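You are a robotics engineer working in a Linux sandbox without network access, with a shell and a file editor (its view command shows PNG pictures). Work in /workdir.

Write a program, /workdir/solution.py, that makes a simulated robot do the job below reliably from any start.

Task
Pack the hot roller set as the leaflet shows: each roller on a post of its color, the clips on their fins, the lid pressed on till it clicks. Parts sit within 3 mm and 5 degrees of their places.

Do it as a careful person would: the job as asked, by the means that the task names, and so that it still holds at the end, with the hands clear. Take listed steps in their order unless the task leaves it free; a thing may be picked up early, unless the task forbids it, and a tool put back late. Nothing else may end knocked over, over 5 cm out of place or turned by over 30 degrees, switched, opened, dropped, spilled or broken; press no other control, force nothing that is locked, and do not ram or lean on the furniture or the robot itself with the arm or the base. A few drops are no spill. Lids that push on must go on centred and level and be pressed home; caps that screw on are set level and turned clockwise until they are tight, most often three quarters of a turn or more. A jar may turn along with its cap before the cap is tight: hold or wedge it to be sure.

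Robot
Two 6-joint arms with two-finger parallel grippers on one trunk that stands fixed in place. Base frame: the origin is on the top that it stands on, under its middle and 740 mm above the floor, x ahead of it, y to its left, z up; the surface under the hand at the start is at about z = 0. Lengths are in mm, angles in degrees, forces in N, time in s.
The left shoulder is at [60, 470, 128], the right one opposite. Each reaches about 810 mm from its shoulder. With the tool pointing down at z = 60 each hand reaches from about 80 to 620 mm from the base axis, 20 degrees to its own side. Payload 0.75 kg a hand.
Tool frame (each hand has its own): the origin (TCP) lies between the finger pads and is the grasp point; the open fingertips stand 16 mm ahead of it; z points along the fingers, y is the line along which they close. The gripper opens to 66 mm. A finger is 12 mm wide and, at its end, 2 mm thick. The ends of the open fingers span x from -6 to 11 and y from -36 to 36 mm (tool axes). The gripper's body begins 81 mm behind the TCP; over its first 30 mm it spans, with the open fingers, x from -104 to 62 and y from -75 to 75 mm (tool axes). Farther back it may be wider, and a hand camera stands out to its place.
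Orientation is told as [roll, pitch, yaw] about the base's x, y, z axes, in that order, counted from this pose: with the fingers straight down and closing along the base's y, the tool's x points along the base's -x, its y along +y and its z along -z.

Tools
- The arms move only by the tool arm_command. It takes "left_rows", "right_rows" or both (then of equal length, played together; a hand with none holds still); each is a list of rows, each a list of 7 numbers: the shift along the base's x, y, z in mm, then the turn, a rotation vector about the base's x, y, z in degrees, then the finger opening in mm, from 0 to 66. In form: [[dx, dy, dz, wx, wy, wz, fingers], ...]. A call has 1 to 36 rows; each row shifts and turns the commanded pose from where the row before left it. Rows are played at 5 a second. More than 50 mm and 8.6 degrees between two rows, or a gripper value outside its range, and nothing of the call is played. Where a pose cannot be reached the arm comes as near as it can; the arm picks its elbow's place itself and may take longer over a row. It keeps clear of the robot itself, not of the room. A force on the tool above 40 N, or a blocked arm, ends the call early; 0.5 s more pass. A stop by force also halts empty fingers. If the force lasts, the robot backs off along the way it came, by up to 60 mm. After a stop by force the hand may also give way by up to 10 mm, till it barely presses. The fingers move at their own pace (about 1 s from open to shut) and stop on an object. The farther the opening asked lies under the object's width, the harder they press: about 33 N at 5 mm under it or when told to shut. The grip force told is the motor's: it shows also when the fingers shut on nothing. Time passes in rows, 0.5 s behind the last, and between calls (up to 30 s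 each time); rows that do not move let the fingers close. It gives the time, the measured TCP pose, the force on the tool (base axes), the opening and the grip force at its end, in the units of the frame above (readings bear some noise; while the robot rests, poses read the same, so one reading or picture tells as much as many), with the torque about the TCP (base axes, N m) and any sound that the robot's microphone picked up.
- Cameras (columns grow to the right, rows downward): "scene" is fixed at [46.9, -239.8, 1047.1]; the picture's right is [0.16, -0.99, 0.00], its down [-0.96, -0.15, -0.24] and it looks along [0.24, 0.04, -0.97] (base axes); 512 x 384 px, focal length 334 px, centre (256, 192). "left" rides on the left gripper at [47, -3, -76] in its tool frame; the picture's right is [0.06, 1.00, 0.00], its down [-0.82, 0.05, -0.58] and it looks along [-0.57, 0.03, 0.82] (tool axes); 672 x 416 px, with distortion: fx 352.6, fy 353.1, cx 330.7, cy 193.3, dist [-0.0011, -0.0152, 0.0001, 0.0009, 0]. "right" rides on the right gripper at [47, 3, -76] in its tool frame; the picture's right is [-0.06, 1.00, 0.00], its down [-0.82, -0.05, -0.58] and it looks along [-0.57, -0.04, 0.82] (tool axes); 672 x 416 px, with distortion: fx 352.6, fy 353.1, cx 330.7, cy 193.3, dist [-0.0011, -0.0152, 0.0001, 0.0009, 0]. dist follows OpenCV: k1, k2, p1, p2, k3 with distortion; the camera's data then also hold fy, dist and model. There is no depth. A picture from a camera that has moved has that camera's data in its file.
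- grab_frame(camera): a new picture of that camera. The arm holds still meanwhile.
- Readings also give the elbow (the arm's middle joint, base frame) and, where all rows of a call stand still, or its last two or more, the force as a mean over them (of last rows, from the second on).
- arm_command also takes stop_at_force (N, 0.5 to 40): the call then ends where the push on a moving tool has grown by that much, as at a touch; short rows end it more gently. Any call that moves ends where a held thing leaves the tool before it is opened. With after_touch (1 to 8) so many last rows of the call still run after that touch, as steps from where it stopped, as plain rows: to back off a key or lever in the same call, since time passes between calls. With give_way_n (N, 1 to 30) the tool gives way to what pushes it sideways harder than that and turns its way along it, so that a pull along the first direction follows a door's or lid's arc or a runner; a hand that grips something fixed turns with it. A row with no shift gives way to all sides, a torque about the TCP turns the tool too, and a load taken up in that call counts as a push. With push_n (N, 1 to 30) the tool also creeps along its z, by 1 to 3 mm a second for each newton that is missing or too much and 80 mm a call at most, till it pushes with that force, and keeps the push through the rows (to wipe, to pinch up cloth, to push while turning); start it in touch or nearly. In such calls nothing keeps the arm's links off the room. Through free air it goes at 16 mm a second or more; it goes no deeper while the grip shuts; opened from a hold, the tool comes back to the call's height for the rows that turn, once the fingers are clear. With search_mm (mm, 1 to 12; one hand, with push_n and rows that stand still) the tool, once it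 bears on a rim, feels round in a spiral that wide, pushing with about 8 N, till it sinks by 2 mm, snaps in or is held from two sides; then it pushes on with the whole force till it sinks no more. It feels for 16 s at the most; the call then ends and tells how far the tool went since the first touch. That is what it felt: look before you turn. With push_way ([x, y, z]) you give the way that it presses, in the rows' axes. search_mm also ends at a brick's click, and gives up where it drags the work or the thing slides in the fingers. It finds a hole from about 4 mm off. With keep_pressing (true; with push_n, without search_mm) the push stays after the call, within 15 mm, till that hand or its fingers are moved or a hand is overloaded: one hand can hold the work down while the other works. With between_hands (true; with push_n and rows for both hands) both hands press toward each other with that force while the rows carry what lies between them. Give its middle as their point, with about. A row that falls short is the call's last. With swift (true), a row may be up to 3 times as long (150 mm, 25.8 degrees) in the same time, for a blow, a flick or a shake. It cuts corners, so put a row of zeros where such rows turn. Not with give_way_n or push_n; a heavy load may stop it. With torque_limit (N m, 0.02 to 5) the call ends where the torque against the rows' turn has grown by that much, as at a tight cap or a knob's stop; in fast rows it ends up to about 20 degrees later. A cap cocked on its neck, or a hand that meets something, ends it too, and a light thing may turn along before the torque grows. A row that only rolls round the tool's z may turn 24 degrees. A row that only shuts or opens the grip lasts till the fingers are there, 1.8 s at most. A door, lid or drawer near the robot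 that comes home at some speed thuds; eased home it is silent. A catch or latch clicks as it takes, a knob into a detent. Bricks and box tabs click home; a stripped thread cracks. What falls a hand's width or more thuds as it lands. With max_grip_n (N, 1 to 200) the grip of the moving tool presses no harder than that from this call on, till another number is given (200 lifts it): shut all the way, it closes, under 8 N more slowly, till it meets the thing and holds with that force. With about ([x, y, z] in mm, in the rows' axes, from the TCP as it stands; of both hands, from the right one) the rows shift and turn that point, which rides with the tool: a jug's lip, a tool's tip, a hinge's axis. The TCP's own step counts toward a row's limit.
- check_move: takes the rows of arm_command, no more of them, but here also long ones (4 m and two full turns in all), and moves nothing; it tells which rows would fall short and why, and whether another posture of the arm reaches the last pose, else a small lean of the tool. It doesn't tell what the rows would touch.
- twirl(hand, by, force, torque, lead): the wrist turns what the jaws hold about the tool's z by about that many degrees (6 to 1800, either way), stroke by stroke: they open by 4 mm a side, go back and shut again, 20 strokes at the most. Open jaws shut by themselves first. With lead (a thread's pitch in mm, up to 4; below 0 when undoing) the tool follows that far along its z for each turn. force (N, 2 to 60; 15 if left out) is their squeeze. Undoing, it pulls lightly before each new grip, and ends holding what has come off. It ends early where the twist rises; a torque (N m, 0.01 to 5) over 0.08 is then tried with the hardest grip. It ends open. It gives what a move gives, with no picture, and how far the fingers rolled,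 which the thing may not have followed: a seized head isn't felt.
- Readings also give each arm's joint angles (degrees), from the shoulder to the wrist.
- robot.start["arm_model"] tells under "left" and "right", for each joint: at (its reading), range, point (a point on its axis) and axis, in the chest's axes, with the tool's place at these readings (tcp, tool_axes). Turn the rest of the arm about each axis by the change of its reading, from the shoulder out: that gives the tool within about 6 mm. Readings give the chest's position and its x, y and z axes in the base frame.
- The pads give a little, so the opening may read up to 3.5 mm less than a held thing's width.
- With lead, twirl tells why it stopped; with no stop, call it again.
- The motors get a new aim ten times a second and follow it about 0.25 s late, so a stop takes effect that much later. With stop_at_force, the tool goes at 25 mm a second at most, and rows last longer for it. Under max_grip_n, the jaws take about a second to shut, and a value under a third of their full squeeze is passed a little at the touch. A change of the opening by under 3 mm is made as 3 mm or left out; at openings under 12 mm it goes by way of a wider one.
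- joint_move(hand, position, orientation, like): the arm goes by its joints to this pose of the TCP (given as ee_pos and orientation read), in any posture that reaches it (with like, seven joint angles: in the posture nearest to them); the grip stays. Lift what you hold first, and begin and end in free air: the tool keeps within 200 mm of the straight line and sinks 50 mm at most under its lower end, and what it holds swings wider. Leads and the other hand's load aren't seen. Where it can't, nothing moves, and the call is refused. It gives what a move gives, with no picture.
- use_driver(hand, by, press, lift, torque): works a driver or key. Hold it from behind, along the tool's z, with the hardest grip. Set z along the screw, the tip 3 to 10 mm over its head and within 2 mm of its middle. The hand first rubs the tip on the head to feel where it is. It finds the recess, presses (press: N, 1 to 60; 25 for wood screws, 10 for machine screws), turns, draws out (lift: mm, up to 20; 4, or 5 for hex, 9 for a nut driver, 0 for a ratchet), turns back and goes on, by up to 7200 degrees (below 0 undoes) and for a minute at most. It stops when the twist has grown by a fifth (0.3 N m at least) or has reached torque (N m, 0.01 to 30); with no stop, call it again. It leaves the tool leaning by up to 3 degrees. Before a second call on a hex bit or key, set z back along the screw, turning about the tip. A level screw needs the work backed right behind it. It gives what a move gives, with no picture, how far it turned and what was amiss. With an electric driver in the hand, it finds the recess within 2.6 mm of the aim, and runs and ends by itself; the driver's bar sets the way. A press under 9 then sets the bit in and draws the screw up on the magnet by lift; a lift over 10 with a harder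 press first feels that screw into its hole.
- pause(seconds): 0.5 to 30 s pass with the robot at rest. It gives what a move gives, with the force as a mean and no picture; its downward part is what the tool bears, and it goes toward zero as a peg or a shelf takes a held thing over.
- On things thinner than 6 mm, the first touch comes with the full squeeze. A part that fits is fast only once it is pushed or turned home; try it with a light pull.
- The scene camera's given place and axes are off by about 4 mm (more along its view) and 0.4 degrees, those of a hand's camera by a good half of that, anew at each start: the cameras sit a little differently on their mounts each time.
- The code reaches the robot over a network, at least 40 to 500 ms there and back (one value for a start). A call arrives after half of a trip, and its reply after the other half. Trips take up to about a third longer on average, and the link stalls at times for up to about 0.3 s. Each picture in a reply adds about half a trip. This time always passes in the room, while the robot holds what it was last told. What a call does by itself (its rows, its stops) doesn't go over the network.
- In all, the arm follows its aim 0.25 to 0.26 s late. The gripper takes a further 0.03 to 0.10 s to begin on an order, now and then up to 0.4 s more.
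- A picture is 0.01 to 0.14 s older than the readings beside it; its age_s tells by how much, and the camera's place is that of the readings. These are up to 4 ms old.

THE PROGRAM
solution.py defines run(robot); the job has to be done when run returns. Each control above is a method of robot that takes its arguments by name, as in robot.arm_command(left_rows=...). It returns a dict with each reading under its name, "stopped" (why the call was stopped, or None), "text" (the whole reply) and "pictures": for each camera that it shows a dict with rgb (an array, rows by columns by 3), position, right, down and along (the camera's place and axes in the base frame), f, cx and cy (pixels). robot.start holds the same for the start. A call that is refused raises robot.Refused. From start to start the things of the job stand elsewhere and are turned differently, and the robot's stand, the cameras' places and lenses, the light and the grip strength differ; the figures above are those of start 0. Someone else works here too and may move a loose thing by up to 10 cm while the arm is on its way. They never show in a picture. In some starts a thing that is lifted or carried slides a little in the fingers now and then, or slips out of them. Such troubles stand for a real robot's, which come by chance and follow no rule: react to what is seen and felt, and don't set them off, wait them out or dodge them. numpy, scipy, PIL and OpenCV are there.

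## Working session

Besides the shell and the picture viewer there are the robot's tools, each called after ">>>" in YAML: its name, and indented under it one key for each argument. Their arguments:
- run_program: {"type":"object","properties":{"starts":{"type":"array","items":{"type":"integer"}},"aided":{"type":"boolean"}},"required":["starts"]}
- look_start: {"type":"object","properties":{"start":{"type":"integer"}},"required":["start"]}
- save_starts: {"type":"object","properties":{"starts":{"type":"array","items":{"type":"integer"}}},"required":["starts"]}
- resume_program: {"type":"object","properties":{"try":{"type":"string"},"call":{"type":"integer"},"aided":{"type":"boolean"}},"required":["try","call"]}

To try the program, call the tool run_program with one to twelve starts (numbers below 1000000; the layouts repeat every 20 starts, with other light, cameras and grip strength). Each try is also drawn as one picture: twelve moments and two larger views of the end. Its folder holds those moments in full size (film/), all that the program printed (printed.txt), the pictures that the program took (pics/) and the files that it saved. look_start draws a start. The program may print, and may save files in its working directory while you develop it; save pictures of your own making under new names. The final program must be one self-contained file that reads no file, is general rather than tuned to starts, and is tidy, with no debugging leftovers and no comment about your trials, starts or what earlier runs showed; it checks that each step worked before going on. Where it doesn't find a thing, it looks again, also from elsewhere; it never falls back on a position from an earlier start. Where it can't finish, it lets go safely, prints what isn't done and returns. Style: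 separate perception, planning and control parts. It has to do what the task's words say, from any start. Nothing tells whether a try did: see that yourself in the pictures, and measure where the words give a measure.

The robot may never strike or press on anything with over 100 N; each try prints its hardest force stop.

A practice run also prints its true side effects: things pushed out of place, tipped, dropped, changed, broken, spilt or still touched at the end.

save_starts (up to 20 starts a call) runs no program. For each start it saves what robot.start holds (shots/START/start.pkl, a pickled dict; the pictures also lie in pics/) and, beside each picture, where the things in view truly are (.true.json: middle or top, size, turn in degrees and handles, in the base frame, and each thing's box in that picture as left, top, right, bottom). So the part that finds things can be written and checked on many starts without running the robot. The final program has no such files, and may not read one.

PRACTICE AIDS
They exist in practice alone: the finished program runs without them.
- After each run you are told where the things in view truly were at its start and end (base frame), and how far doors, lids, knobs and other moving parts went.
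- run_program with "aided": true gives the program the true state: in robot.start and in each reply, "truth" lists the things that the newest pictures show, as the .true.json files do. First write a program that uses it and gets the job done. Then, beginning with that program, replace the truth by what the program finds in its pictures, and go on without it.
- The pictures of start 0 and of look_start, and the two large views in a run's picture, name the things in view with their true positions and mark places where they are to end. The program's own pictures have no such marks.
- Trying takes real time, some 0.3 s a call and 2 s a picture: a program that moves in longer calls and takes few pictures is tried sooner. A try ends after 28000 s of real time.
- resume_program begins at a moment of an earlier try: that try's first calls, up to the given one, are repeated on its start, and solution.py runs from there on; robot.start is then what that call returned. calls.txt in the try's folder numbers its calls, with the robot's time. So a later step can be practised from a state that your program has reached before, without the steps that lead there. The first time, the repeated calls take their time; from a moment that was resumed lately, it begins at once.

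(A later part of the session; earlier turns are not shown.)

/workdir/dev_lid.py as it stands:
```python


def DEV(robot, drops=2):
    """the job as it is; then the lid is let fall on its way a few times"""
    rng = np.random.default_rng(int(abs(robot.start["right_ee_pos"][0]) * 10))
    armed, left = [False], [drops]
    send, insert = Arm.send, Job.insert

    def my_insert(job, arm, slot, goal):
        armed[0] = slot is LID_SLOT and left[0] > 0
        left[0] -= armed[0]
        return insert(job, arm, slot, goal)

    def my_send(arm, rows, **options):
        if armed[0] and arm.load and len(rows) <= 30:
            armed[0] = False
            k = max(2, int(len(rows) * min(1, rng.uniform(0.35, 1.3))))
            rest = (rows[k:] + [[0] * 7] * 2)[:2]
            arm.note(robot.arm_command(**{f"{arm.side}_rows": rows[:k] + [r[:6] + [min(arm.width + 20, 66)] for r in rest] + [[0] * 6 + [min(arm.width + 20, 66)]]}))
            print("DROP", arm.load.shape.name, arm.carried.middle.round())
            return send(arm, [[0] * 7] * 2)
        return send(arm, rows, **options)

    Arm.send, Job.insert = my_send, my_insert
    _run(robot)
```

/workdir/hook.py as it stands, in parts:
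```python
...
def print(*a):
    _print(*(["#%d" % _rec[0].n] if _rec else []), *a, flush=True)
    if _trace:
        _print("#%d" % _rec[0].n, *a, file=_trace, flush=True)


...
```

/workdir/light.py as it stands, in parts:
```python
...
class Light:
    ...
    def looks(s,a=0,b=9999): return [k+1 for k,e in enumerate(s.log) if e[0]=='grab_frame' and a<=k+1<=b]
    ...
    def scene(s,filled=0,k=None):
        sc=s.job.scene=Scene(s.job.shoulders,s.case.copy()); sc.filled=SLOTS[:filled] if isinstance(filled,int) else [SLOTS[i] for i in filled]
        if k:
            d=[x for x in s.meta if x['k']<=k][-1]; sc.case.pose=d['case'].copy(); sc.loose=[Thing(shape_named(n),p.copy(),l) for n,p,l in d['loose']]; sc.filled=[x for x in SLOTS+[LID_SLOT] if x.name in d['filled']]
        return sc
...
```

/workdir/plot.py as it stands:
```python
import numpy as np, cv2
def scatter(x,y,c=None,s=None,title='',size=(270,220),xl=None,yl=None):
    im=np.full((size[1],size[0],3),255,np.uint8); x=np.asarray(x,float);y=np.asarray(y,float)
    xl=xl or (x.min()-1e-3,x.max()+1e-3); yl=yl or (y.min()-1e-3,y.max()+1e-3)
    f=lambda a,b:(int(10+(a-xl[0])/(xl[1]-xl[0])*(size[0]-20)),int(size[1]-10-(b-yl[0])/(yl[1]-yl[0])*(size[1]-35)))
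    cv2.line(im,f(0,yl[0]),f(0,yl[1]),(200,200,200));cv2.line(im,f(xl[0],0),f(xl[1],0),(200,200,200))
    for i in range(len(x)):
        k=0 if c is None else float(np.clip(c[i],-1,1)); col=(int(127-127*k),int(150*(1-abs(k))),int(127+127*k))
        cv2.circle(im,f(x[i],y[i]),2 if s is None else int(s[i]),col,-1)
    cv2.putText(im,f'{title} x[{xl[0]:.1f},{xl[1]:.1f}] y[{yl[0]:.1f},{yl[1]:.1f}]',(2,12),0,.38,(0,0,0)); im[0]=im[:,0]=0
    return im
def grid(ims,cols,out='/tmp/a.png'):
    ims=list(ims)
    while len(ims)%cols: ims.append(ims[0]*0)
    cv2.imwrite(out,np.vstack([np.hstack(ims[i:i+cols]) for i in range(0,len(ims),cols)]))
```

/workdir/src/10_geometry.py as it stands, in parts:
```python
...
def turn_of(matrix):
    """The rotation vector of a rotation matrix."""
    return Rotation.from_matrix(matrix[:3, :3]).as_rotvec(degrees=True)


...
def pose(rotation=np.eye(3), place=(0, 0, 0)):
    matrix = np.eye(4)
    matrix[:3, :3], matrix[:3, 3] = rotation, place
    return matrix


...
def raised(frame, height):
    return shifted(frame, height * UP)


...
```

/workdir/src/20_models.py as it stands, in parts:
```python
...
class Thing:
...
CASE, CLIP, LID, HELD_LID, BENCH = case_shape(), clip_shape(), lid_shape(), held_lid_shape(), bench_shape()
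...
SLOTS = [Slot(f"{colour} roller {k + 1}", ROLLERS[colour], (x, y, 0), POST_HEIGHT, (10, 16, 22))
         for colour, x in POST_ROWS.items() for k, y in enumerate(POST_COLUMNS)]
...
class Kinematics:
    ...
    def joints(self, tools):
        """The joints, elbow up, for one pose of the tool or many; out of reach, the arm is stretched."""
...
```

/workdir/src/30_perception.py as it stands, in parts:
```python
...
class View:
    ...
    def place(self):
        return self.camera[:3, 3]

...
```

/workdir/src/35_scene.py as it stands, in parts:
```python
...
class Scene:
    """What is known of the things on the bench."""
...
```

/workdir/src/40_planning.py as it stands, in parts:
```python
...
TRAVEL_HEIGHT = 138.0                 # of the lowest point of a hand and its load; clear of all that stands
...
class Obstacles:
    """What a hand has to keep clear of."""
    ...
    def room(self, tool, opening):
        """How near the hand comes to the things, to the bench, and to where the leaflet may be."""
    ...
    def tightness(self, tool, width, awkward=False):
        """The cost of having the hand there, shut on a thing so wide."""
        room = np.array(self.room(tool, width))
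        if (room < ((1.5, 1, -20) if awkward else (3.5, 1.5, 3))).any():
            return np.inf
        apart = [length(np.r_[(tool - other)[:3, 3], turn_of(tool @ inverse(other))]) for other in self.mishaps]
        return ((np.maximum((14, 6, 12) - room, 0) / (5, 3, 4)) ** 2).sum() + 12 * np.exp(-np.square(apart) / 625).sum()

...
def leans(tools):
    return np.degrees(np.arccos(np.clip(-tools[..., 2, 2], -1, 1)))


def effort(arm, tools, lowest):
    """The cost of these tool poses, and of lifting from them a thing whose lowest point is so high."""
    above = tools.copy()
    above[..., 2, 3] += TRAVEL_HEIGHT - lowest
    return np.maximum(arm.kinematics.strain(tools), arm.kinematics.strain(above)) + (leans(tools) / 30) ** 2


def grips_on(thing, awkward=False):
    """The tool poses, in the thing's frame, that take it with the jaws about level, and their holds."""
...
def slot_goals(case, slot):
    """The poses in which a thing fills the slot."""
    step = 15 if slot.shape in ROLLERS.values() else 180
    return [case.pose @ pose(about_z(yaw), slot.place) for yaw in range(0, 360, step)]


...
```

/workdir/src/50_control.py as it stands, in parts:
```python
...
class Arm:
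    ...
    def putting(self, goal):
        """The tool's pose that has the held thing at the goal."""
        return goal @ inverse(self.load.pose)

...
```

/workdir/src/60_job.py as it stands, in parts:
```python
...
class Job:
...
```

>>> run_program:
  starts: [161,162,164,168,169,170,171,172,175,177,178,180]

```text
start 161: the program ran to its end; ended at 629 s after 410 calls; force stops 0; side effects: none; picture: runs/019_start161/film.png
truly, at the start (base frame, mm): large hot roller middle [460.0, -163.0, 41.0], turned -84.0 degrees; large hot roller middle [372.0, -293.0, 41.0], turned 81.0 degrees; large hot roller middle [315.0, -281.0, 41.0], turned -102.0 degrees; medium hot roller middle [425.0, -324.0, 42.0], turned -142.0 degrees; medium hot roller middle [287.0, -331.0, 42.0], turned 176.0 degrees; medium hot roller middle [492.0, -230.0, 41.0], turned -109.0 degrees; small hot roller middle [411.0, -374.0, 42.0], turned 156.0 degrees; small hot roller middle [218.0, -324.0, 42.0], turned 91.0 degrees; small hot roller middle [383.0, -183.0, 41.0], turned -58.0 degrees; roller clip middle [226.0, 83.0, 28.0], turned -7.0 degrees; roller clip middle [200.0, -184.0, 28.0], turned 113.0 degrees; roller clip middle [495.0, -300.0, 28.0], turned -155.0 degrees; roller case lid middle [375.0, 229.0, 59.0], turned 18.0 degrees; hot roller case middle [358.0, -30.0, 52.0], turned -90.0 degrees; roller board middle [358.0, -30.0, 5.0], turned -90.0 degrees; hot roller leaflet middle [643.0, -20.0, 133.0], turned -91.0 degrees
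truly, at the end (base frame, mm): large hot roller middle [402.0, -43.0, 83.0], turned 106.0 degrees; medium hot roller middle [352.0, -43.0, 83.0], turned -79.0 degrees; medium hot roller middle [352.0, 40.0, 83.0], turned -73.0 degrees; small hot roller middle [308.0, -44.0, 83.0], turned 84.0 degrees; small hot roller middle [308.0, 40.0, 83.0], turned -43.0 degrees; roller clip middle [408.0, -98.0, 70.0], turned -90.0 degrees; roller clip middle [359.0, -98.0, 70.0], turned 90.0 degrees; roller clip middle [311.0, -99.0, 70.0], turned -89.0 degrees; roller case lid middle [358.0, -30.0, 94.0], turned -90.0 degrees; blue guest towel middle [349.0, -552.0, 22.0], its own corners [[425.0, -649.0, 3.0], [329.0, -586.0, 3.0], [217.0, -589.0, 35.0], [402.0, -404.0, 13.0]], 30% lying open; lavender guest soap middle [417.0, 430.0, 19.0], turned -86.0 degrees; bamboo drain grid middle [450.0, 528.0, 19.0], turned -2.0 degrees; lavender guest soap middle [483.0, 430.0, 19.0], turned -93.0 degrees; soap board middle [563.0, 480.0, 4.0], turned -90.0 degrees; china soap dish middle [575.0, 480.0, 18.0], turned -90.0 degrees; bamboo towel tray middle [628.0, -530.0, 14.0], turned -90.0 degrees
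#360 DROP lid [358. 209. 201.]
#361 lid: the lid slipped out of the hand
#376 DROP lid [358. 199. 198.]
#377 lid: the lid slipped out of the hand
#410 The set is packed and shut.
#410 t 628.6 cpu 73

start 162: the program ran to its end; ended at 1061 s after 537 calls; force stops 0; side effects: none; picture: runs/019_start162/film.png
truly, at the start (base frame, mm): large hot roller middle [374.0, -213.0, 41.0], turned 2.0 degrees; large hot roller middle [422.0, -157.0, 41.0], turned -12.0 degrees; large hot roller middle [318.0, -259.0, 42.0], turned 155.0 degrees; medium hot roller middle [449.0, -272.0, 42.0], turned -166.0 degrees; medium hot roller middle [408.0, -100.0, 41.0], turned -20.0 degrees; medium hot roller middle [476.0, -159.0, 41.0], turned -42.0 degrees; small hot roller middle [374.0, -273.0, 42.0], turned 57.0 degrees; small hot roller middle [502.0, -240.0, 41.0], turned -18.0 degrees; small hot roller middle [313.0, -208.0, 41.0], turned 21.0 degrees; roller clip middle [295.0, -105.0, 28.0], turned -126.0 degrees; roller clip middle [253.0, -223.0, 28.0], turned -84.0 degrees; roller case lid middle [338.0, 348.0, 59.0], turned -94.0 degrees; hot roller case middle [358.0, 70.0, 52.0], turned -90.0 degrees; roller board middle [358.0, 70.0, 5.0], turned -90.0 degrees; hot roller leaflet middle [641.0, 22.0, 133.0], turned -90.0 degrees; blue guest towel middle [349.0, -452.0, 22.0], its own corners [[425.0, -549.0, 3.0], [329.0, -486.0, 3.0], [217.0, -489.0, 34.0], [402.0, -304.0, 13.0]], 30% lying open
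truly, at the end (base frame, mm): large hot roller middle [402.0, 140.0, 83.0], turned 75.0 degrees; large hot roller middle [401.0, 98.0, 83.0], turned 7.0 degrees; large hot roller middle [402.0, 56.0, 83.0], turned 171.0 degrees; medium hot roller middle [352.0, 140.0, 83.0], turned -59.0 degrees; medium hot roller middle [352.0, 99.0, 83.0], turned -4.0 degrees; medium hot roller middle [352.0, 56.0, 83.0], turned -12.0 degrees; small hot roller middle [308.0, 56.0, 83.0], turned 81.0 degrees; small hot roller middle [308.0, 98.0, 83.0], turned 11.0 degrees; small hot roller middle [308.0, 141.0, 83.0], turned 92.0 degrees; roller clip middle [407.0, 2.0, 70.0], turned -90.0 degrees; roller clip middle [359.0, 2.0, 70.0], turned 90.0 degrees; roller clip middle [310.0, 1.0, 70.0], turned -90.0 degrees; roller case lid middle [358.0, 70.0, 94.0], turned 90.0 degrees; blue guest towel middle [348.0, -452.0, 22.0], its own corners [[425.0, -549.0, 3.0], [329.0, -486.0, 3.0], [217.0, -489.0, 34.0], [402.0, -304.0, 13.0]], 30% lying open; lavender guest soap middle [417.0, 530.0, 19.0], turned -86.0 degrees; lavender guest soap middle [483.0, 530.0, 19.0], turned -93.0 degrees
#393 clip 2: the clip cannot be put in as it sits in the hand
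#415 clip 2: the clip cannot be put in as it sits in the hand
#486 DROP lid [353. 270. 203.]
#487 lid: the lid slipped out of the hand
#502 DROP lid [352. 194. 200.]
#503 lid: the lid slipped out of the hand
#537 The set is packed and shut.
#537 t 1060.6 cpu 169

start 164: the program ran to its end; ended at 2311 s after 1206 calls; force stops 0; side effects: none; picture: runs/019_start164/film.png
truly, at the start (base frame, mm): large hot roller middle [510.0, -246.0, 41.0], turned 13.0 degrees; large hot roller middle [392.0, -212.0, 41.0], turned 164.0 degrees; large hot roller middle [304.0, -163.0, 41.0], turned -40.0 degrees; medium hot roller middle [338.0, -278.0, 42.0], turned -15.0 degrees; medium hot roller middle [488.0, -190.0, 41.0], turned -67.0 degrees; medium hot roller middle [284.0, -277.0, 42.0], turned 45.0 degrees; small hot roller middle [419.0, -161.0, 41.0], turned -21.0 degrees; small hot roller middle [460.0, -101.0, 41.0], turned -86.0 degrees; small hot roller middle [343.0, -82.0, 41.0], turned -159.0 degrees; roller clip middle [71.0, -95.0, 19.0], turned 169.0 degrees; roller clip middle [281.0, -89.0, 28.0], turned 19.0 degrees; roller clip middle [305.0, -232.0, 28.0], turned -86.0 degrees; roller case lid middle [325.0, 310.0, 59.0], turned -90.0 degrees; hot roller case middle [358.0, 70.0, 52.0], turned -90.0 degrees; roller board middle [358.0, 70.0, 5.0], turned -90.0 degrees; blue guest towel middle [349.0, -452.0, 22.0], its own corners [[425.0, -549.0, 3.0], [329.0, -486.0, 3.0], [217.0, -489.0, 34.0], [402.0, -304.0, 13.0]], 30% lying open
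truly, at the end (base frame, mm): large hot roller middle [401.0, 56.0, 83.0], turned 48.0 degrees; large hot roller middle [401.0, 98.0, 83.0], turned 171.0 degrees; large hot roller middle [401.0, 140.0, 83.0], turned 29.0 degrees; medium hot roller middle [351.0, 141.0, 83.0], turned 79.0 degrees; medium hot roller middle [351.0, 99.0, 83.0], turned -53.0 degrees; medium hot roller middle [351.0, 56.0, 83.0], turned 59.0 degrees; small hot roller middle [307.0, 56.0, 83.0], turned 15.0 degrees; small hot roller middle [307.0, 98.0, 83.0], turned -78.0 degrees; small hot roller middle [307.0, 141.0, 83.0], turned -148.0 degrees; roller clip middle [357.0, 2.0, 70.0], turned 90.0 degrees; roller clip middle [405.0, 1.0, 70.0], turned -90.0 degrees; roller clip middle [310.0, 2.0, 70.0], turned 90.0 degrees; roller case lid middle [292.0, 181.0, 111.0], turned 99.0 degrees; blue guest towel middle [348.0, -451.0, 22.0], its own corners [[425.0, -549.0, 3.0], [329.0, -486.0, 3.0], [207.0, -488.0, 21.0], [401.0, -303.0, 13.0]], 31% lying open; lavender guest soap middle [417.0, 530.0, 19.0], turned -86.0 degrees; lavender guest soap middle [483.0, 530.0, 19.0], turned -93.0 degrees
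#375 clip 2: the clip cannot be put in as it sits in the hand
#397 clip 2: the clip cannot be put in as it sits in the hand
#419 clip 2: the clip cannot be put in as it sits in the hand
#441 clip 2: the clip cannot be put in as it sits in the hand
#463 clip 2: the clip cannot be put in as it sits in the hand
#485 clip 2: the clip cannot be put in as it sits in the hand
#507 clip 2: the clip cannot be put in as it sits in the hand
#529 clip 2: the clip cannot be put in as it sits in the hand
#551 clip 2: the clip cannot be put in as it sits in the hand
#573 clip 2: the clip cannot be put in as it sits in the hand
#595 clip 2: the clip cannot be put in as it sits in the hand
#617 clip 2: the clip cannot be put in as it sits in the hand
#664 clip 2: the clip cannot be put in as it sits in the hand
#686 clip 2: the clip cannot be put in as it sits in the hand
#708 clip 2: the clip cannot be put in as it sits in the hand
#730 clip 2: the clip cannot be put in as it sits in the hand
#752 clip 2: the clip cannot be put in as it sits in the hand
#774 clip 2: the clip cannot be put in as it sits in the hand
#796 clip 2: the clip cannot be put in as it sits in the hand
#818 clip 2: the clip cannot be put in as it sits in the hand
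#840 clip 2: the clip cannot be put in as it sits in the hand
#862 clip 2: the clip cannot be put in as it sits in the hand
#884 clip 2: the clip cannot be put in as it sits in the hand
#906 clip 2: the clip cannot be put in as it sits in the hand
#910 clip 2: the clip slipped out of the hand
#947 clip 2: the clip cannot be put in as it sits in the hand
#952 clip 2: the clip slipped out of the hand
#1014 DROP lid [363. 195. 201.]
#1015 lid: the lid slipped out of the hand
#1052 DROP lid [358. 215. 202.]
#1053 lid: the lid slipped out of the hand
#1156 lid: no lid is within reach
#1204 lid: no lid is within reach
#1206 Not in place: lid
#1206 t 2310.7 cpu 659

start 168: the simulator could not run this start; take another

start 169: the program ran to its end; ended at 683 s after 388 calls; force stops 0; side effects: none; picture: runs/019_start169/film.png
truly, at the start (base frame, mm): large hot roller middle [300.0, -418.0, 42.0], turned 110.0 degrees; large hot roller middle [364.0, -371.0, 41.0], turned 10.0 degrees; large hot roller middle [366.0, -244.0, 41.0], turned -112.0 degrees; medium hot roller middle [377.0, -309.0, 41.0], turned 56.0 degrees; medium hot roller middle [464.0, -242.0, 41.0], turned -81.0 degrees; medium hot roller middle [465.0, -417.0, 42.0], turned -163.0 degrees; small hot roller middle [421.0, -248.0, 41.0], turned 164.0 degrees; small hot roller middle [216.0, -419.0, 42.0], turned 40.0 degrees; small hot roller middle [368.0, -422.0, 42.0], turned 2.0 degrees; roller clip middle [253.0, -245.0, 28.0], turned -78.0 degrees; roller clip middle [201.0, -237.0, 28.0], turned -15.0 degrees; roller clip middle [515.0, -357.0, 28.0], turned 67.0 degrees; roller case lid middle [381.0, 209.0, 59.0], turned -81.0 degrees; bamboo drain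 grid middle [450.0, 478.0, 19.0], turned -2.0 degrees; lavender guest soap middle [417.0, 380.0, 19.0], turned -86.0 degrees; lavender guest soap middle [483.0, 380.0, 19.0], turned -93.0 degrees
truly, at the end (base frame, mm): large hot roller middle [402.0, -10.0, 83.0], turned 155.0 degrees; large hot roller middle [402.0, -94.0, 83.0], turned 74.0 degrees; large hot roller middle [402.0, -52.0, 83.0], turned -85.0 degrees; medium hot roller middle [352.0, -10.0, 83.0], turned 91.0 degrees; medium hot roller middle [352.0, -93.0, 83.0], turned -18.0 degrees; medium hot roller middle [352.0, -52.0, 83.0], turned -107.0 degrees; small hot roller middle [308.0, -10.0, 83.0], turned 178.0 degrees; small hot roller middle [308.0, -94.0, 83.0], turned 1.0 degrees; small hot roller middle [308.0, -52.0, 83.0], turned 33.0 degrees; roller clip middle [406.0, -149.0, 70.0], turned -90.0 degrees; roller clip middle [357.0, -149.0, 70.0], turned -90.0 degrees; roller clip middle [310.0, -148.0, 70.0], turned 90.0 degrees; roller case lid middle [358.0, -80.0, 94.0], turned -90.0 degrees; blue guest towel middle [349.0, -602.0, 22.0], its own corners [[425.0, -699.0, 3.0], [329.0, -636.0, 3.0], [217.0, -639.0, 34.0], [402.0, -454.0, 13.0]], 31% lying open; lavender guest soap middle [417.0, 380.0, 19.0], turned -86.0 degrees; bamboo drain grid middle [450.0, 478.0, 19.0], turned -2.0 degrees
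#338 DROP lid [376. 191. 191.]
#339 lid: the lid slipped out of the hand
#354 DROP lid [360. 159. 201.]
#355 lid: the lid slipped out of the hand
#388 The set is packed and shut.
#388 t 682.5 cpu 64

start 170: the program ran to its end; ended at 705 s after 418 calls; force stops 0; side effects: none; picture: runs/019_start170/film.png
truly, at the start (base frame, mm): large hot roller middle [483.0, -195.0, 41.0], turned 80.0 degrees; large hot roller middle [510.0, -292.0, 41.0], turned -89.0 degrees; large hot roller middle [324.0, -197.0, 41.0], turned 16.0 degrees; medium hot roller middle [298.0, -118.0, 41.0], turned 102.0 degrees; medium hot roller middle [396.0, -274.0, 41.0], turned 169.0 degrees; medium hot roller middle [262.0, -323.0, 42.0], turned 154.0 degrees; small hot roller middle [351.0, -253.0, 41.0], turned -138.0 degrees; small hot roller middle [408.0, -198.0, 41.0], turned -90.0 degrees; small hot roller middle [398.0, -332.0, 42.0], turned 79.0 degrees; roller clip middle [258.0, -221.0, 28.0], turned -31.0 degrees; roller clip middle [146.0, -166.0, 19.0], turned -24.0 degrees; roller clip middle [214.0, -316.0, 29.0], turned 167.0 degrees; roller case lid middle [398.0, 260.0, 59.0], turned -87.0 degrees; hot roller case middle [358.0, 20.0, 52.0], turned -90.0 degrees; roller board middle [358.0, 20.0, 5.0], turned -90.0 degrees; hot roller leaflet middle [637.0, 5.0, 133.0], turned -90.0 degrees
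truly, at the end (base frame, mm): large hot roller middle [402.0, 48.0, 83.0], turned 98.0 degrees; large hot roller middle [402.0, 7.0, 83.0], turned -47.0 degrees; large hot roller middle [402.0, 90.0, 83.0], turned 75.0 degrees; medium hot roller middle [352.0, 90.0, 83.0], turned 113.0 degrees; medium hot roller middle [352.0, 48.0, 83.0], turned 133.0 degrees; medium hot roller middle [352.0, 6.0, 83.0], turned -178.0 degrees; small hot roller middle [308.0, 48.0, 83.0], turned -109.0 degrees; small hot roller middle [308.0, 90.0, 83.0], turned -62.0 degrees; small hot roller middle [308.0, 6.0, 83.0], turned 140.0 degrees; roller clip middle [407.0, -48.0, 70.0], turned -90.0 degrees; roller clip middle [359.0, -49.0, 70.0], turned -90.0 degrees; roller clip middle [310.0, -49.0, 70.0], turned 90.0 degrees; roller case lid middle [358.0, 20.0, 94.0], turned -89.0 degrees; blue guest towel middle [348.0, -502.0, 22.0], its own corners [[424.0, -600.0, 3.0], [329.0, -537.0, 3.0], [217.0, -539.0, 34.0], [401.0, -354.0, 13.0]], 30% lying open; lavender guest soap middle [417.0, 480.0, 19.0], turned -86.0 degrees; lavender guest soap middle [483.0, 480.0, 19.0], turned -93.0 degrees
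#361 DROP lid [360. 190. 199.]
#362 lid: the lid slipped out of the hand
#383 DROP lid [382. 238. 191.]
#384 lid: the lid slipped out of the hand
#418 The set is packed and shut.
#418 t 705.3 cpu 95

start 171: the program ran to its end; ended at 989 s after 521 calls; force stops 0; side effects: none; picture: runs/019_start171/film.png
truly, at the start (base frame, mm): large hot roller middle [488.0, -107.0, 41.0], turned 97.0 degrees; large hot roller middle [413.0, -244.0, 42.0], turned 49.0 degrees; large hot roller middle [300.0, -157.0, 41.0], turned -53.0 degrees; medium hot roller middle [448.0, -186.0, 42.0], turned -61.0 degrees; medium hot roller middle [371.0, -67.0, 41.0], turned 173.0 degrees; medium hot roller middle [229.0, -269.0, 42.0], turned 163.0 degrees; small hot roller middle [321.0, -265.0, 42.0], turned 121.0 degrees; small hot roller middle [315.0, -72.0, 41.0], turned -169.0 degrees; small hot roller middle [466.0, -238.0, 42.0], turned -74.0 degrees; roller clip middle [199.0, -158.0, 28.0], turned -155.0 degrees; roller clip middle [238.0, -121.0, 28.0], turned -75.0 degrees; roller clip middle [253.0, -223.0, 29.0], turned -84.0 degrees; roller case lid middle [375.0, 358.0, 59.0], turned 99.0 degrees; hot roller case middle [358.0, 70.0, 52.0], turned -90.0 degrees; roller board middle [358.0, 70.0, 5.0], turned -90.0 degrees; blue guest towel middle [348.0, -452.0, 22.0], its own corners [[424.0, -550.0, 3.0], [329.0, -487.0, 3.0], [217.0, -489.0, 35.0], [401.0, -304.0, 13.0]], 30% lying open
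truly, at the end (base frame, mm): large hot roller middle [402.0, 56.0, 83.0], turned 130.0 degrees; large hot roller middle [402.0, 99.0, 83.0], turned 68.0 degrees; large hot roller middle [402.0, 140.0, 83.0], turned 9.0 degrees; medium hot roller middle [352.0, 57.0, 83.0], turned -40.0 degrees; medium hot roller middle [352.0, 140.0, 83.0], turned -156.0 degrees; medium hot roller middle [352.0, 98.0, 83.0], turned -162.0 degrees; small hot roller middle [308.0, 57.0, 83.0], turned 137.0 degrees; small hot roller middle [308.0, 140.0, 83.0], turned -153.0 degrees; small hot roller middle [308.0, 99.0, 83.0], turned -46.0 degrees; roller clip middle [312.0, 2.0, 70.0], turned 90.0 degrees; roller clip middle [407.0, 2.0, 70.0], turned -90.0 degrees; roller clip middle [359.0, 2.0, 70.0], turned 90.0 degrees; roller case lid middle [358.0, 70.0, 94.0], turned 90.0 degrees; blue guest towel middle [348.0, -452.0, 22.0], its own corners [[424.0, -550.0, 3.0], [329.0, -487.0, 3.0], [216.0, -489.0, 34.0], [401.0, -304.0, 13.0]], 30% lying open; lavender guest soap middle [417.0, 530.0, 19.0], turned -86.0 degrees; lavender guest soap middle [483.0, 530.0, 19.0], turned -93.0 degrees
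#355 clip 2: the clip cannot be put in as it sits in the hand
#377 clip 2: the clip cannot be put in as it sits in the hand
#422 clip 3: the clip slipped out of the hand
#464 DROP lid [357. 197. 200.]
#465 lid: the lid slipped out of the hand
#486 DROP lid [363. 191. 202.]
#487 lid: the lid slipped out of the hand
#521 The set is packed and shut.
#521 t 988.9 cpu 151

start 172: the program ran to its end; ended at 614 s after 400 calls; force stops 0; side effects: none; picture: runs/019_start172/film.png
truly, at the start (base frame, mm): large hot roller middle [469.0, -209.0, 41.0], turned -128.0 degrees; large hot roller middle [344.0, -394.0, 42.0], turned 109.0 degrees; large hot roller middle [448.0, -416.0, 42.0], turned 170.0 degrees; medium hot roller middle [470.0, -314.0, 41.0], turned -82.0 degrees; medium hot roller middle [397.0, -245.0, 41.0], turned -90.0 degrees; medium hot roller middle [517.0, -395.0, 42.0], turned -144.0 degrees; small hot roller middle [394.0, -292.0, 41.0], turned -149.0 degrees; small hot roller middle [311.0, -322.0, 41.0], turned 161.0 degrees; small hot roller middle [331.0, -227.0, 41.0], turned 38.0 degrees; roller clip middle [181.0, -304.0, 24.0], turned 84.0 degrees; roller clip middle [175.0, -240.0, 23.0], turned 84.0 degrees; roller clip middle [267.0, -411.0, 29.0], turned 5.0 degrees; roller case lid middle [398.0, 198.0, 59.0], turned -84.0 degrees; bamboo drain grid middle [450.0, 478.0, 19.0], turned -2.0 degrees; lavender guest soap middle [417.0, 380.0, 19.0], turned -86.0 degrees; lavender guest soap middle [483.0, 380.0, 19.0], turned -93.0 degrees
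truly, at the end (base frame, mm): large hot roller middle [402.0, -10.0, 83.0], turned -102.0 degrees; large hot roller middle [402.0, -52.0, 83.0], turned 156.0 degrees; large hot roller middle [402.0, -94.0, 83.0], turned -144.0 degrees; medium hot roller middle [352.0, -52.0, 83.0], turned -32.0 degrees; medium hot roller middle [352.0, -93.0, 83.0], turned -53.0 degrees; medium hot roller middle [352.0, -10.0, 83.0], turned -85.0 degrees; small hot roller middle [308.0, -10.0, 83.0], turned -135.0 degrees; small hot roller middle [308.0, -94.0, 83.0], turned -141.0 degrees; small hot roller middle [308.0, -52.0, 83.0], turned 45.0 degrees; roller clip middle [309.0, -149.0, 70.0], turned 90.0 degrees; roller clip middle [405.0, -149.0, 70.0], turned 90.0 degrees; roller clip middle [360.0, -148.0, 70.0], turned -90.0 degrees; roller case lid middle [358.0, -80.0, 94.0], turned -90.0 degrees; blue guest towel middle [348.0, -602.0, 22.0], its own corners [[424.0, -700.0, 3.0], [329.0, -637.0, 3.0], [216.0, -639.0, 34.0], [401.0, -454.0, 13.0]], 30% lying open; bamboo towel tray middle [628.0, -580.0, 14.0], turned -90.0 degrees
#312 clip 3: the clip slipped out of the hand
#354 DROP lid [364. 156. 199.]
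#355 lid: the lid slipped out of the hand
#370 DROP lid [365. 154. 200.]
#371 lid: the lid slipped out of the hand
#400 The set is packed and shut.
#400 t 613.9 cpu 57

start 175: the program ran to its end; ended at 791 s after 456 calls; force stops 0; side effects: none; picture: runs/019_start175/film.png
truly, at the start (base frame, mm): large hot roller middle [342.0, -262.0, 41.0], turned 115.0 degrees; large hot roller middle [544.0, -319.0, 32.0], turned -27.0 degrees; large hot roller middle [311.0, -323.0, 42.0], turned -21.0 degrees; medium hot roller middle [494.0, -259.0, 41.0], turned -105.0 degrees; medium hot roller middle [351.0, -175.0, 41.0], turned -2.0 degrees; medium hot roller middle [470.0, -319.0, 42.0], turned 70.0 degrees; small hot roller middle [364.0, -371.0, 42.0], turned -62.0 degrees; small hot roller middle [215.0, -372.0, 42.0], turned -105.0 degrees; small hot roller middle [392.0, -230.0, 41.0], turned -65.0 degrees; roller clip middle [185.0, -243.0, 25.0], turned 106.0 degrees; roller clip middle [253.0, -259.0, 28.0], turned -105.0 degrees; roller clip middle [388.0, -328.0, 29.0], turned -95.0 degrees; roller case lid middle [357.0, 278.0, 59.0], turned -168.0 degrees; hot roller case middle [358.0, -30.0, 52.0], turned -90.0 degrees; roller board middle [358.0, -30.0, 5.0], turned -90.0 degrees; hot roller leaflet middle [631.0, -45.0, 133.0], turned -90.0 degrees
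truly, at the end (base frame, mm): large hot roller middle [402.0, 40.0, 83.0], turned 132.0 degrees; large hot roller middle [402.0, -43.0, 83.0], turned -1.0 degrees; large hot roller middle [403.0, -1.0, 83.0], turned 22.0 degrees; medium hot roller middle [353.0, -1.0, 83.0], turned -81.0 degrees; medium hot roller middle [352.0, -43.0, 83.0], turned 12.0 degrees; medium hot roller middle [352.0, 40.0, 83.0], turned 119.0 degrees; small hot roller middle [309.0, 40.0, 83.0], turned -13.0 degrees; small hot roller middle [309.0, -43.0, 83.0], turned -78.0 degrees; small hot roller middle [309.0, -2.0, 83.0], turned -59.0 degrees; roller clip middle [310.0, -98.0, 70.0], turned 90.0 degrees; roller clip middle [408.0, -98.0, 70.0], turned -90.0 degrees; roller clip middle [359.0, -98.0, 70.0], turned -90.0 degrees; roller case lid middle [359.0, -29.0, 94.0], turned 91.0 degrees; blue guest towel middle [349.0, -552.0, 22.0], its own corners [[425.0, -649.0, 3.0], [329.0, -586.0, 3.0], [217.0, -589.0, 34.0], [402.0, -404.0, 13.0]], 30% lying open; lavender guest soap middle [417.0, 430.0, 19.0], turned -86.0 degrees; soap board middle [563.0, 480.0, 4.0], turned -90.0 degrees
#64 teal roller 1 caught 24.4
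#308 doubt [('clip 1', -1)]
#310 doubt [('clip 1', -2)]
#312 doubt [('clip 1', -3)]
#314 doubt [('clip 1', -4)]
#314 clip 1: the clip does not sit right
#400 DROP lid [357. 202. 198.]
#401 lid: the lid slipped out of the hand
#422 DROP lid [354. 192. 202.]
#423 lid: the lid slipped out of the hand
#456 The set is packed and shut.
#456 t 790.5 cpu 94

start 177: the program ran to its end; ended at 1183 s after 560 calls; force stops 0; side effects: none; picture: runs/019_start177/film.png
truly, at the start (base frame, mm): large hot roller middle [376.0, -81.0, 41.0], turned 79.0 degrees; large hot roller middle [512.0, -209.0, 41.0], turned -137.0 degrees; large hot roller middle [331.0, -159.0, 41.0], turned -90.0 degrees; medium hot roller middle [317.0, -274.0, 42.0], turned 174.0 degrees; medium hot roller middle [436.0, -172.0, 41.0], turned 124.0 degrees; medium hot roller middle [248.0, -256.0, 42.0], turned 29.0 degrees; small hot roller middle [425.0, -70.0, 41.0], turned -166.0 degrees; small hot roller middle [460.0, -233.0, 42.0], turned 120.0 degrees; small hot roller middle [494.0, -62.0, 41.0], turned -137.0 degrees; roller clip middle [131.0, -138.0, 19.0], turned 63.0 degrees; roller clip middle [207.0, -97.0, 28.0], turned 6.0 degrees; roller clip middle [378.0, -272.0, 29.0], turned -104.0 degrees; roller case lid middle [358.0, 305.0, 59.0], turned 0.0 degrees; hot roller case middle [358.0, 70.0, 52.0], turned -90.0 degrees; roller board middle [358.0, 70.0, 5.0], turned -90.0 degrees; hot roller leaflet middle [645.0, 139.0, 133.0], turned -88.0 degrees
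truly, at the end (base frame, mm): large hot roller middle [402.0, 141.0, 83.0], turned 95.0 degrees; large hot roller middle [403.0, 56.0, 83.0], turned -108.0 degrees; large hot roller middle [402.0, 98.0, 83.0], turned -71.0 degrees; medium hot roller middle [353.0, 57.0, 83.0], turned -147.0 degrees; medium hot roller middle [353.0, 99.0, 83.0], turned 128.0 degrees; medium hot roller middle [352.0, 141.0, 83.0], turned 104.0 degrees; small hot roller middle [308.0, 99.0, 83.0], turned -156.0 degrees; small hot roller middle [309.0, 140.0, 83.0], turned -155.0 degrees; small hot roller middle [309.0, 56.0, 83.0], turned -119.0 degrees; roller clip middle [312.0, 2.0, 70.0], turned -90.0 degrees; roller clip middle [360.0, 2.0, 70.0], turned 90.0 degrees; roller clip middle [406.0, 2.0, 70.0], turned -90.0 degrees; roller case lid middle [359.0, 70.0, 94.0], turned 90.0 degrees; blue guest towel middle [349.0, -452.0, 22.0], its own corners [[425.0, -549.0, 3.0], [329.0, -486.0, 3.0], [217.0, -489.0, 34.0], [402.0, -304.0, 13.0]], 30% lying open; lavender guest soap middle [417.0, 530.0, 19.0], turned -86.0 degrees; lavender guest soap middle [483.0, 530.0, 19.0], turned -93.0 degrees
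#378 clip 2: the clip cannot be put in as it sits in the hand
#401 clip 2: the clip cannot be put in as it sits in the hand
#423 clip 2: the clip cannot be put in as it sits in the hand
#478 clip 3 caught 8.4
#504 DROP lid [358. 206. 200.]
#505 lid: the lid slipped out of the hand
#526 DROP lid [359. 207. 202.]
#527 lid: the lid slipped out of the hand
#560 The set is packed and shut.
#560 t 1182.5 cpu 185

start 178: the program ran to its end; ended at 725 s after 439 calls; force stops 0; side effects: none; picture: runs/019_start178/film.png
truly, at the start (base frame, mm): large hot roller middle [379.0, -277.0, 41.0], turned 58.0 degrees; large hot roller middle [501.0, -324.0, 42.0], turned 117.0 degrees; large hot roller middle [318.0, -308.0, 41.0], turned 13.0 degrees; medium hot roller middle [368.0, -363.0, 42.0], turned 6.0 degrees; medium hot roller middle [472.0, -238.0, 41.0], turned -148.0 degrees; medium hot roller middle [448.0, -190.0, 41.0], turned -8.0 degrees; small hot roller middle [430.0, -292.0, 41.0], turned 11.0 degrees; small hot roller middle [491.0, -189.0, 41.0], turned 169.0 degrees; small hot roller middle [331.0, -195.0, 41.0], turned -90.0 degrees; roller clip middle [159.0, -180.0, 11.0], turned 141.0 degrees; roller clip middle [259.0, -212.0, 28.0], turned 159.0 degrees; roller clip middle [252.0, -347.0, 29.0], turned -34.0 degrees; roller case lid middle [358.0, 205.0, 59.0], turned 0.0 degrees; lavender guest soap middle [417.0, 430.0, 19.0], turned -86.0 degrees; bamboo drain grid middle [450.0, 528.0, 19.0], turned -2.0 degrees; lavender guest soap middle [483.0, 430.0, 19.0], turned -93.0 degrees
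truly, at the end (base frame, mm): large hot roller middle [404.0, -3.0, 83.0], turned 85.0 degrees; large hot roller middle [404.0, 39.0, 83.0], turned 166.0 degrees; large hot roller middle [404.0, -45.0, 83.0], turned 49.0 degrees; medium hot roller middle [354.0, -45.0, 83.0], turned 53.0 degrees; medium hot roller middle [354.0, 38.0, 83.0], turned -121.0 degrees; medium hot roller middle [354.0, -3.0, 83.0], turned 24.0 degrees; small hot roller middle [311.0, -46.0, 83.0], turned 27.0 degrees; small hot roller middle [310.0, 38.0, 83.0], turned -160.0 degrees; small hot roller middle [310.0, -4.0, 83.0], turned -88.0 degrees; roller clip middle [312.0, -100.0, 70.0], turned 90.0 degrees; roller clip middle [361.0, -100.0, 70.0], turned 90.0 degrees; roller clip middle [410.0, -100.0, 70.0], turned -90.0 degrees; roller case lid middle [360.0, -32.0, 94.0], turned -89.0 degrees; blue guest towel middle [349.0, -552.0, 22.0], its own corners [[425.0, -649.0, 3.0], [329.0, -586.0, 3.0], [217.0, -589.0, 34.0], [402.0, -404.0, 13.0]], 30% lying open; bamboo towel tray middle [630.0, -530.0, 14.0], turned -90.0 degrees
#353 doubt [('teal roller 2', 0)]
#367 DROP lid [353. 207. 202.]
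#368 lid: the lid slipped out of the hand
#384 DROP lid [350. 216. 197.]
#385 lid: the lid slipped out of the hand
#410 lid caught 1.3
#419 lid caught 2.2
#428 lid caught 1.8
#439 The set is packed and shut.
#439 t 724.5 cpu 75

start 180: the program ran to its end; ended at 729 s after 442 calls; force stops 0; side effects: none; picture: runs/019_start180/film.png
truly, at the start (base frame, mm): large hot roller middle [302.0, -202.0, 41.0], turned 36.0 degrees; large hot roller middle [386.0, -261.0, 41.0], turned -48.0 degrees; large hot roller middle [475.0, -216.0, 41.0], turned -175.0 degrees; medium hot roller middle [517.0, -307.0, 42.0], turned -155.0 degrees; medium hot roller middle [423.0, -199.0, 41.0], turned 117.0 degrees; medium hot roller middle [305.0, -374.0, 42.0], turned -90.0 degrees; small hot roller middle [166.0, -366.0, 11.0], turned 87.0 degrees; small hot roller middle [358.0, -181.0, 41.0], turned -162.0 degrees; small hot roller middle [354.0, -372.0, 42.0], turned -34.0 degrees; roller clip middle [137.0, -191.0, 19.0], turned 25.0 degrees; roller clip middle [215.0, -242.0, 28.0], turned -25.0 degrees; roller clip middle [285.0, -321.0, 29.0], turned 23.0 degrees; roller case lid middle [352.0, 191.0, 59.0], turned 179.0 degrees; lavender guest soap middle [417.0, 430.0, 19.0], turned -86.0 degrees; bamboo drain grid middle [450.0, 528.0, 19.0], turned -2.0 degrees; lavender guest soap middle [483.0, 430.0, 19.0], turned -93.0 degrees
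truly, at the end (base frame, mm): large hot roller middle [402.0, -1.0, 83.0], turned 54.0 degrees; large hot roller middle [402.0, 40.0, 83.0], turned -20.0 degrees; large hot roller middle [402.0, -43.0, 83.0], turned -120.0 degrees; medium hot roller middle [352.0, 40.0, 83.0], turned -118.0 degrees; medium hot roller middle [352.0, -2.0, 83.0], turned 137.0 degrees; medium hot roller middle [352.0, -43.0, 83.0], turned -45.0 degrees; small hot roller middle [308.0, -44.0, 83.0], turned -1.0 degrees; small hot roller middle [308.0, -2.0, 83.0], turned -172.0 degrees; small hot roller middle [308.0, 40.0, 83.0], turned 9.0 degrees; roller clip middle [406.0, -98.0, 70.0], turned -90.0 degrees; roller clip middle [358.0, -98.0, 70.0], turned -90.0 degrees; roller clip middle [311.0, -98.0, 70.0], turned -90.0 degrees; roller case lid middle [358.0, -30.0, 94.0], turned 91.0 degrees; blue guest towel middle [349.0, -552.0, 22.0], its own corners [[425.0, -649.0, 3.0], [329.0, -586.0, 3.0], [217.0, -589.0, 35.0], [402.0, -403.0, 13.0]], 30% lying open; bamboo towel tray middle [628.0, -530.0, 14.0], turned -90.0 degrees
#375 DROP lid [361. 200. 201.]
#376 lid: the lid slipped out of the hand
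#397 DROP lid [356. 206. 200.]
#398 lid: the lid slipped out of the hand
#430 lid caught 2.3
#442 The set is packed and shut.
#442 t 728.8 cpu 98
```

```bash
cd /workdir; grep -v " update(" runs/019_start162/trace.txt | awk -F'[-# ]' '{n=($1==""?$2:$1)} n>=370 && n<=440' | cut -c1-200; cat > /tmp/q1.py <<'EOF'
exec(open('/workdir/light.py').read())
l=Light('019_start162'); print(l.looks(378,440))
for d in l.meta:
    if 385<=d['k']<=440:
        ld=[(s,x) for s,x in d['loads'].items() if x]
        if not ld: continue
        s,(n,p)=ld[0]; sc=l.scene(k=d['k']); arm=l.arm[s]; arm.load=Thing(CLIP,p); arm.load_width=22; ob=Obstacles(sc)
        print(d['k'],s,turn_of(p).round(),p[:3,3].round())
        for g in slot_goals(sc.case,SLOTS[10]):
            t=arm.putting(g); print('    lean',leans(t).round(),arm.kinematics.joints(t).round(),arm.kinematics.joints(raised(t,TRAVEL_HEIGHT-51)).round(),effort(arm,t,51),np.round(ob.room(t,22)),np.round(ob.room(t,38)))
EOF
python3 /tmp/q1.py
```

```text
370-376 seat(right clip 1 [351,-2,52]) 
378-380 check([clip 1] right) 
380-380 choose(clip 2) <r13 clip[287,-105,29]t1 lean 30>30 w22 SLOT>
380-384 inspect(<r13 clip[287,-105,29]t1 lean 30>30 w22 SLOT> clip 2) <r12 clip[290,-107,28]t0 lean 30>30 w22 SLOT>
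384-391 pick(<r12 clip[288,-107,28]t0 lean 30>30 w22 SLOT>) 
391-393 insert(right clip 2 [401,-2,52]) !the clip cannot be put in as it sits in the hand
#393 clip 2: the clip cannot be put in as it sits in the hand
394-403 set_down(right [422,-143,9]) 
403-403 choose(clip 2) <r11 clip[422,-143,28]t0 lean 30>30 w22 SLOT>
403-407 inspect(<r11 clip[422,-143,28]t0 lean 30>30 w22 SLOT> clip 2) <r11 clip[423,-141,31]t1 lean 30>30 w22 SLOT>
407-413 pick(<r11 clip[423,-141,30]t1 lean 30>30 w22 SLOT>) 
413-415 insert(right clip 2 [399,-1,52]) !the clip cannot be put in as it sits in the hand
#415 clip 2: the clip cannot be put in as it sits in the hand
416-425 set_down(right [422,-143,9]) 
425-425 choose(clip 2) <r11 clip[422,-143,28]t0 lean 30>30 w22 SLOT>
425-429 inspect(<r11 clip[422,-143,28]t0 lean 30>30 w22 SLOT> clip 2) <r11 clip[422,-141,31]t1 lean 30>29 w22 SLOT>
429-435 pick(<r11 clip[423,-141,30]t1 lean 30>29 w22 SLOT>) 
438-445 seat(right clip 2 [399,-2,52]) 
435-449 insert(right clip 2 [399,-1,53]) 
[380, 382, 384, 387, 393, 396, 399, 405, 407, 409, 415, 418, 421, 427, 429, 431, 437]
393 right [174.   0. -46.] [17.  0. 31.]
    lean 30.0 [  47.   78.    0.   25.  121. -124.] [  47.   71.    0.   27.  127. -120.] inf [ 8. 58. 64.] [ 2. 58. 64.]
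    lean 30.0 [ 63.  50.  53. -29.  66.  72.] [ 63.  48.  40. -27.  79.  65.] 6.2417404789276105 [  3.  58. 138.] [ -2.  58. 138.]
396 right [174.   1. -46.] [17.  0. 29.]
    lean 30.0 [  47.   78.    0.   25.  120. -125.] [  47.   71.    0.   27.  127. -121.] inf [ 8. 57. 66.] [ 2. 57. 66.]
    lean 30.0 [ 63.  50.  53. -29.  66.  72.] [ 63.  48.  39. -27.  79.  65.] 6.4709956111119356 [  2.  57. 139.] [ -3.  57. 139.]
399 right [173.   1. -46.] [17.  0. 29.]
    lean 30.0 [  47.   78.    0.   25.  120. -125.] [  47.   71.    0.   27.  126. -121.] inf [ 8. 56. 66.] [ 2. 56. 66.]
    lean 30.0 [ 63.  50.  52. -29.  66.  72.] [ 63.  48.  39. -27.  80.  64.] 6.578361493107419 [  2.  56. 138.] [ -3.  56. 138.]
415 right [   0. -151.   -0.] [17. -0. 31.]
    lean 29.0 [ 63.  50.  53. -29.  66.  72.] [ 63.  48.  39. -26.  80.  65.] 6.472993513504801 [  3.  58. 140.] [ -2.  58. 140.]
    lean 29.0 [  47.   78.    0.   24.  120. -124.] [  47.   71.    0.   27.  127. -120.] inf [ 8. 58. 67.] [ 2. 58. 67.]
418 right [   1. -151.    0.] [16.  0. 29.]
    lean 29.0 [ 63.  50.  53. -28.  66.  72.] [ 63.  48.  39. -26.  80.  64.] 6.50687779473782 [  3.  57. 139.] [ -2.  57. 139.]
    lean 29.0 [  47.   78.    0.   24.  120. -124.] [  47.   71.    0.   27.  127. -121.] inf [ 8. 57. 67.] [ 1. 57. 67.]
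421 right [   1. -151.    1.] [16.  0. 29.]
    lean 29.0 [ 63.  50.  52. -28.  66.  71.] [ 63.  48.  39. -26.  80.  64.] 6.619414681769924 [  2.  57. 139.] [ -3.  57. 139.]
    lean 29.0 [  47.   78.    0.   25.  120. -125.] [  47.   71.    0.   27.  126. -121.] inf [ 8. 57. 67.] [ 1. 57. 67.]
437 right [   0. -151.   -0.] [17. -0. 31.]
    lean 29.0 [ 63.  50.  53. -28.  66.  72.] [ 63.  48.  39. -26.  80.  64.] 6.611512295231693 [  4.  59. 140.] [ -1.  59. 140.]
    lean 29.0 [  47.   78.    0.   24.  120. -124.] [  47.   71.    0.   26.  127. -120.] inf [ 8. 59. 67.] [ 2. 59. 67.]
```

```bash
cd /workdir && cat > /tmp/q2.py <<'EOF'
exec(open('/workdir/dev.py').read())
class R: pass
r=R(); r.start=pickle.load(open('/workdir/shots/2/start.pkl','rb')); job=Job(r)
for y0 in (-80,-30,20,70,120):
  for order in ((9,10,11),(10,9,11),(11,9,10)):
    sc=Scene(job.shoulders,pose(place=[358,y0,51.4])); sc.filled=SLOTS[:9]; o=[]
    for i in order:
        slot=SLOTS[i]; ob=Obstacles(sc); best=[]
        for arm in job.arms:
            t=Thing(CLIP,pose()); G,H=grips_on(t); P=np.array(slot_goals(sc.case,slot))[:,None]@G; c=effort(arm,P,51)+[h.cost for h in H]; c[leans(P)>36]=np.inf; b={}
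            for idx in np.argsort(c,axis=None)[:400]:
                g,k=np.unravel_index(idx,c.shape)
                if c[g,k]==np.inf: break
                v=c[g,k]+ob.tightness(P[g,k],H[k].width); w=H[k].width
                if v<b.get(w,(99,))[0]: b[w]=(v,f"{arm.side[0]}{v:.0f} w{w} l{leans(P[g,k]):.0f} r{ob.room(P[g,k],w)[0]:.1f}")
            best+=list(b.values())
        o.append(f'x{slot.place[0]:.0f}: '+', '.join(x[1] for x in sorted(best)[:2])); sc.filled.append(slot)
    print(y0,' | '.join(o))
EOF
python3 /tmp/q2.py
```

```text
-80 x0: r2 w22 l0 r8.5, r7 w38 l0 r3.5 | x48: r2 w22 l0 r7.7, r7 w38 l0 r3.5 | x-48: r2 w22 l0 r8.5, r7 w38 l0 r3.5
-80 x48: r2 w22 l0 r7.7, r7 w38 l0 r3.5 | x0: r2 w22 l0 r8.5, r7 w38 l0 r3.5 | x-48: r2 w22 l0 r8.5, r7 w38 l0 r3.5
-80 x-48: r2 w22 l0 r8.5, r7 w38 l0 r3.5 | x0: r2 w22 l0 r8.5, r7 w38 l0 r3.5 | x48: r2 w22 l0 r7.7, r7 w38 l0 r3.5
-30 x0: r2 w22 l0 r8.5, r7 w38 l0 r3.5 | x48: r2 w22 l15 r7.8, r10 w38 l0 r3.5 | x-48: r2 w22 l0 r8.5, r7 w38 l0 r3.5
-30 x48: r2 w22 l15 r7.8, r10 w38 l0 r3.5 | x0: r2 w22 l0 r8.5, r7 w38 l0 r3.5 | x-48: r2 w22 l0 r8.5, r7 w38 l0 r3.5
-30 x-48: r2 w22 l0 r8.5, r7 w38 l0 r3.5 | x0: r2 w22 l0 r8.5, r7 w38 l0 r3.5 | x48: r2 w22 l15 r7.8, r10 w38 l0 r3.5
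20 x0: r3 w22 l15 r8.5, r12 w38 l0 r3.5 | x48: r4 w22 l20 r8.0 | x-48: r2 w22 l5 r8.5, r8 w38 l0 r3.5
20 x48: r4 w22 l20 r8.0 | x0: r3 w22 l15 r8.5, r12 w38 l0 r3.5 | x-48: r2 w22 l5 r8.5, r8 w38 l0 r3.5
20 x-48: r2 w22 l5 r8.5, r8 w38 l0 r3.5 | x0: r3 w22 l15 r8.5, r12 w38 l0 r3.5 | x48: r4 w22 l20 r8.0
70 x0: r6 w22 l30 r6.2, l6 w22 l30 r6.2 | x48: r12 w22 l30 r3.8, l12 w22 l30 r3.8 | x-48: r4 w22 l25 r8.5, l4 w22 l25 r8.5
70 x48: r12 w22 l30 r3.8, l12 w22 l30 r3.8 | x0: r6 w22 l30 r6.2, l6 w22 l30 r6.2 | x-48: r4 w22 l25 r8.5, l4 w22 l25 r8.5
70 x-48: r4 w22 l25 r8.5, l4 w22 l25 r8.5 | x0: r6 w22 l30 r6.2, l6 w22 l30 r6.2 | x48: r12 w22 l30 r3.8, l12 w22 l30 r3.8
120 x0: l3 w22 l15 r8.5, l12 w38 l0 r3.5 | x48: l4 w22 l20 r8.0 | x-48: l2 w22 l5 r8.4, l8 w38 l0 r3.5
120 x48: l4 w22 l20 r8.0 | x0: l3 w22 l15 r8.5, l12 w38 l0 r3.5 | x-48: l2 w22 l5 r8.4, l8 w38 l0 r3.5
120 x-48: l2 w22 l5 r8.4, l8 w38 l0 r3.5 | x0: l3 w22 l15 r8.5, l12 w38 l0 r3.5 | x48: l4 w22 l20 r8.0
```

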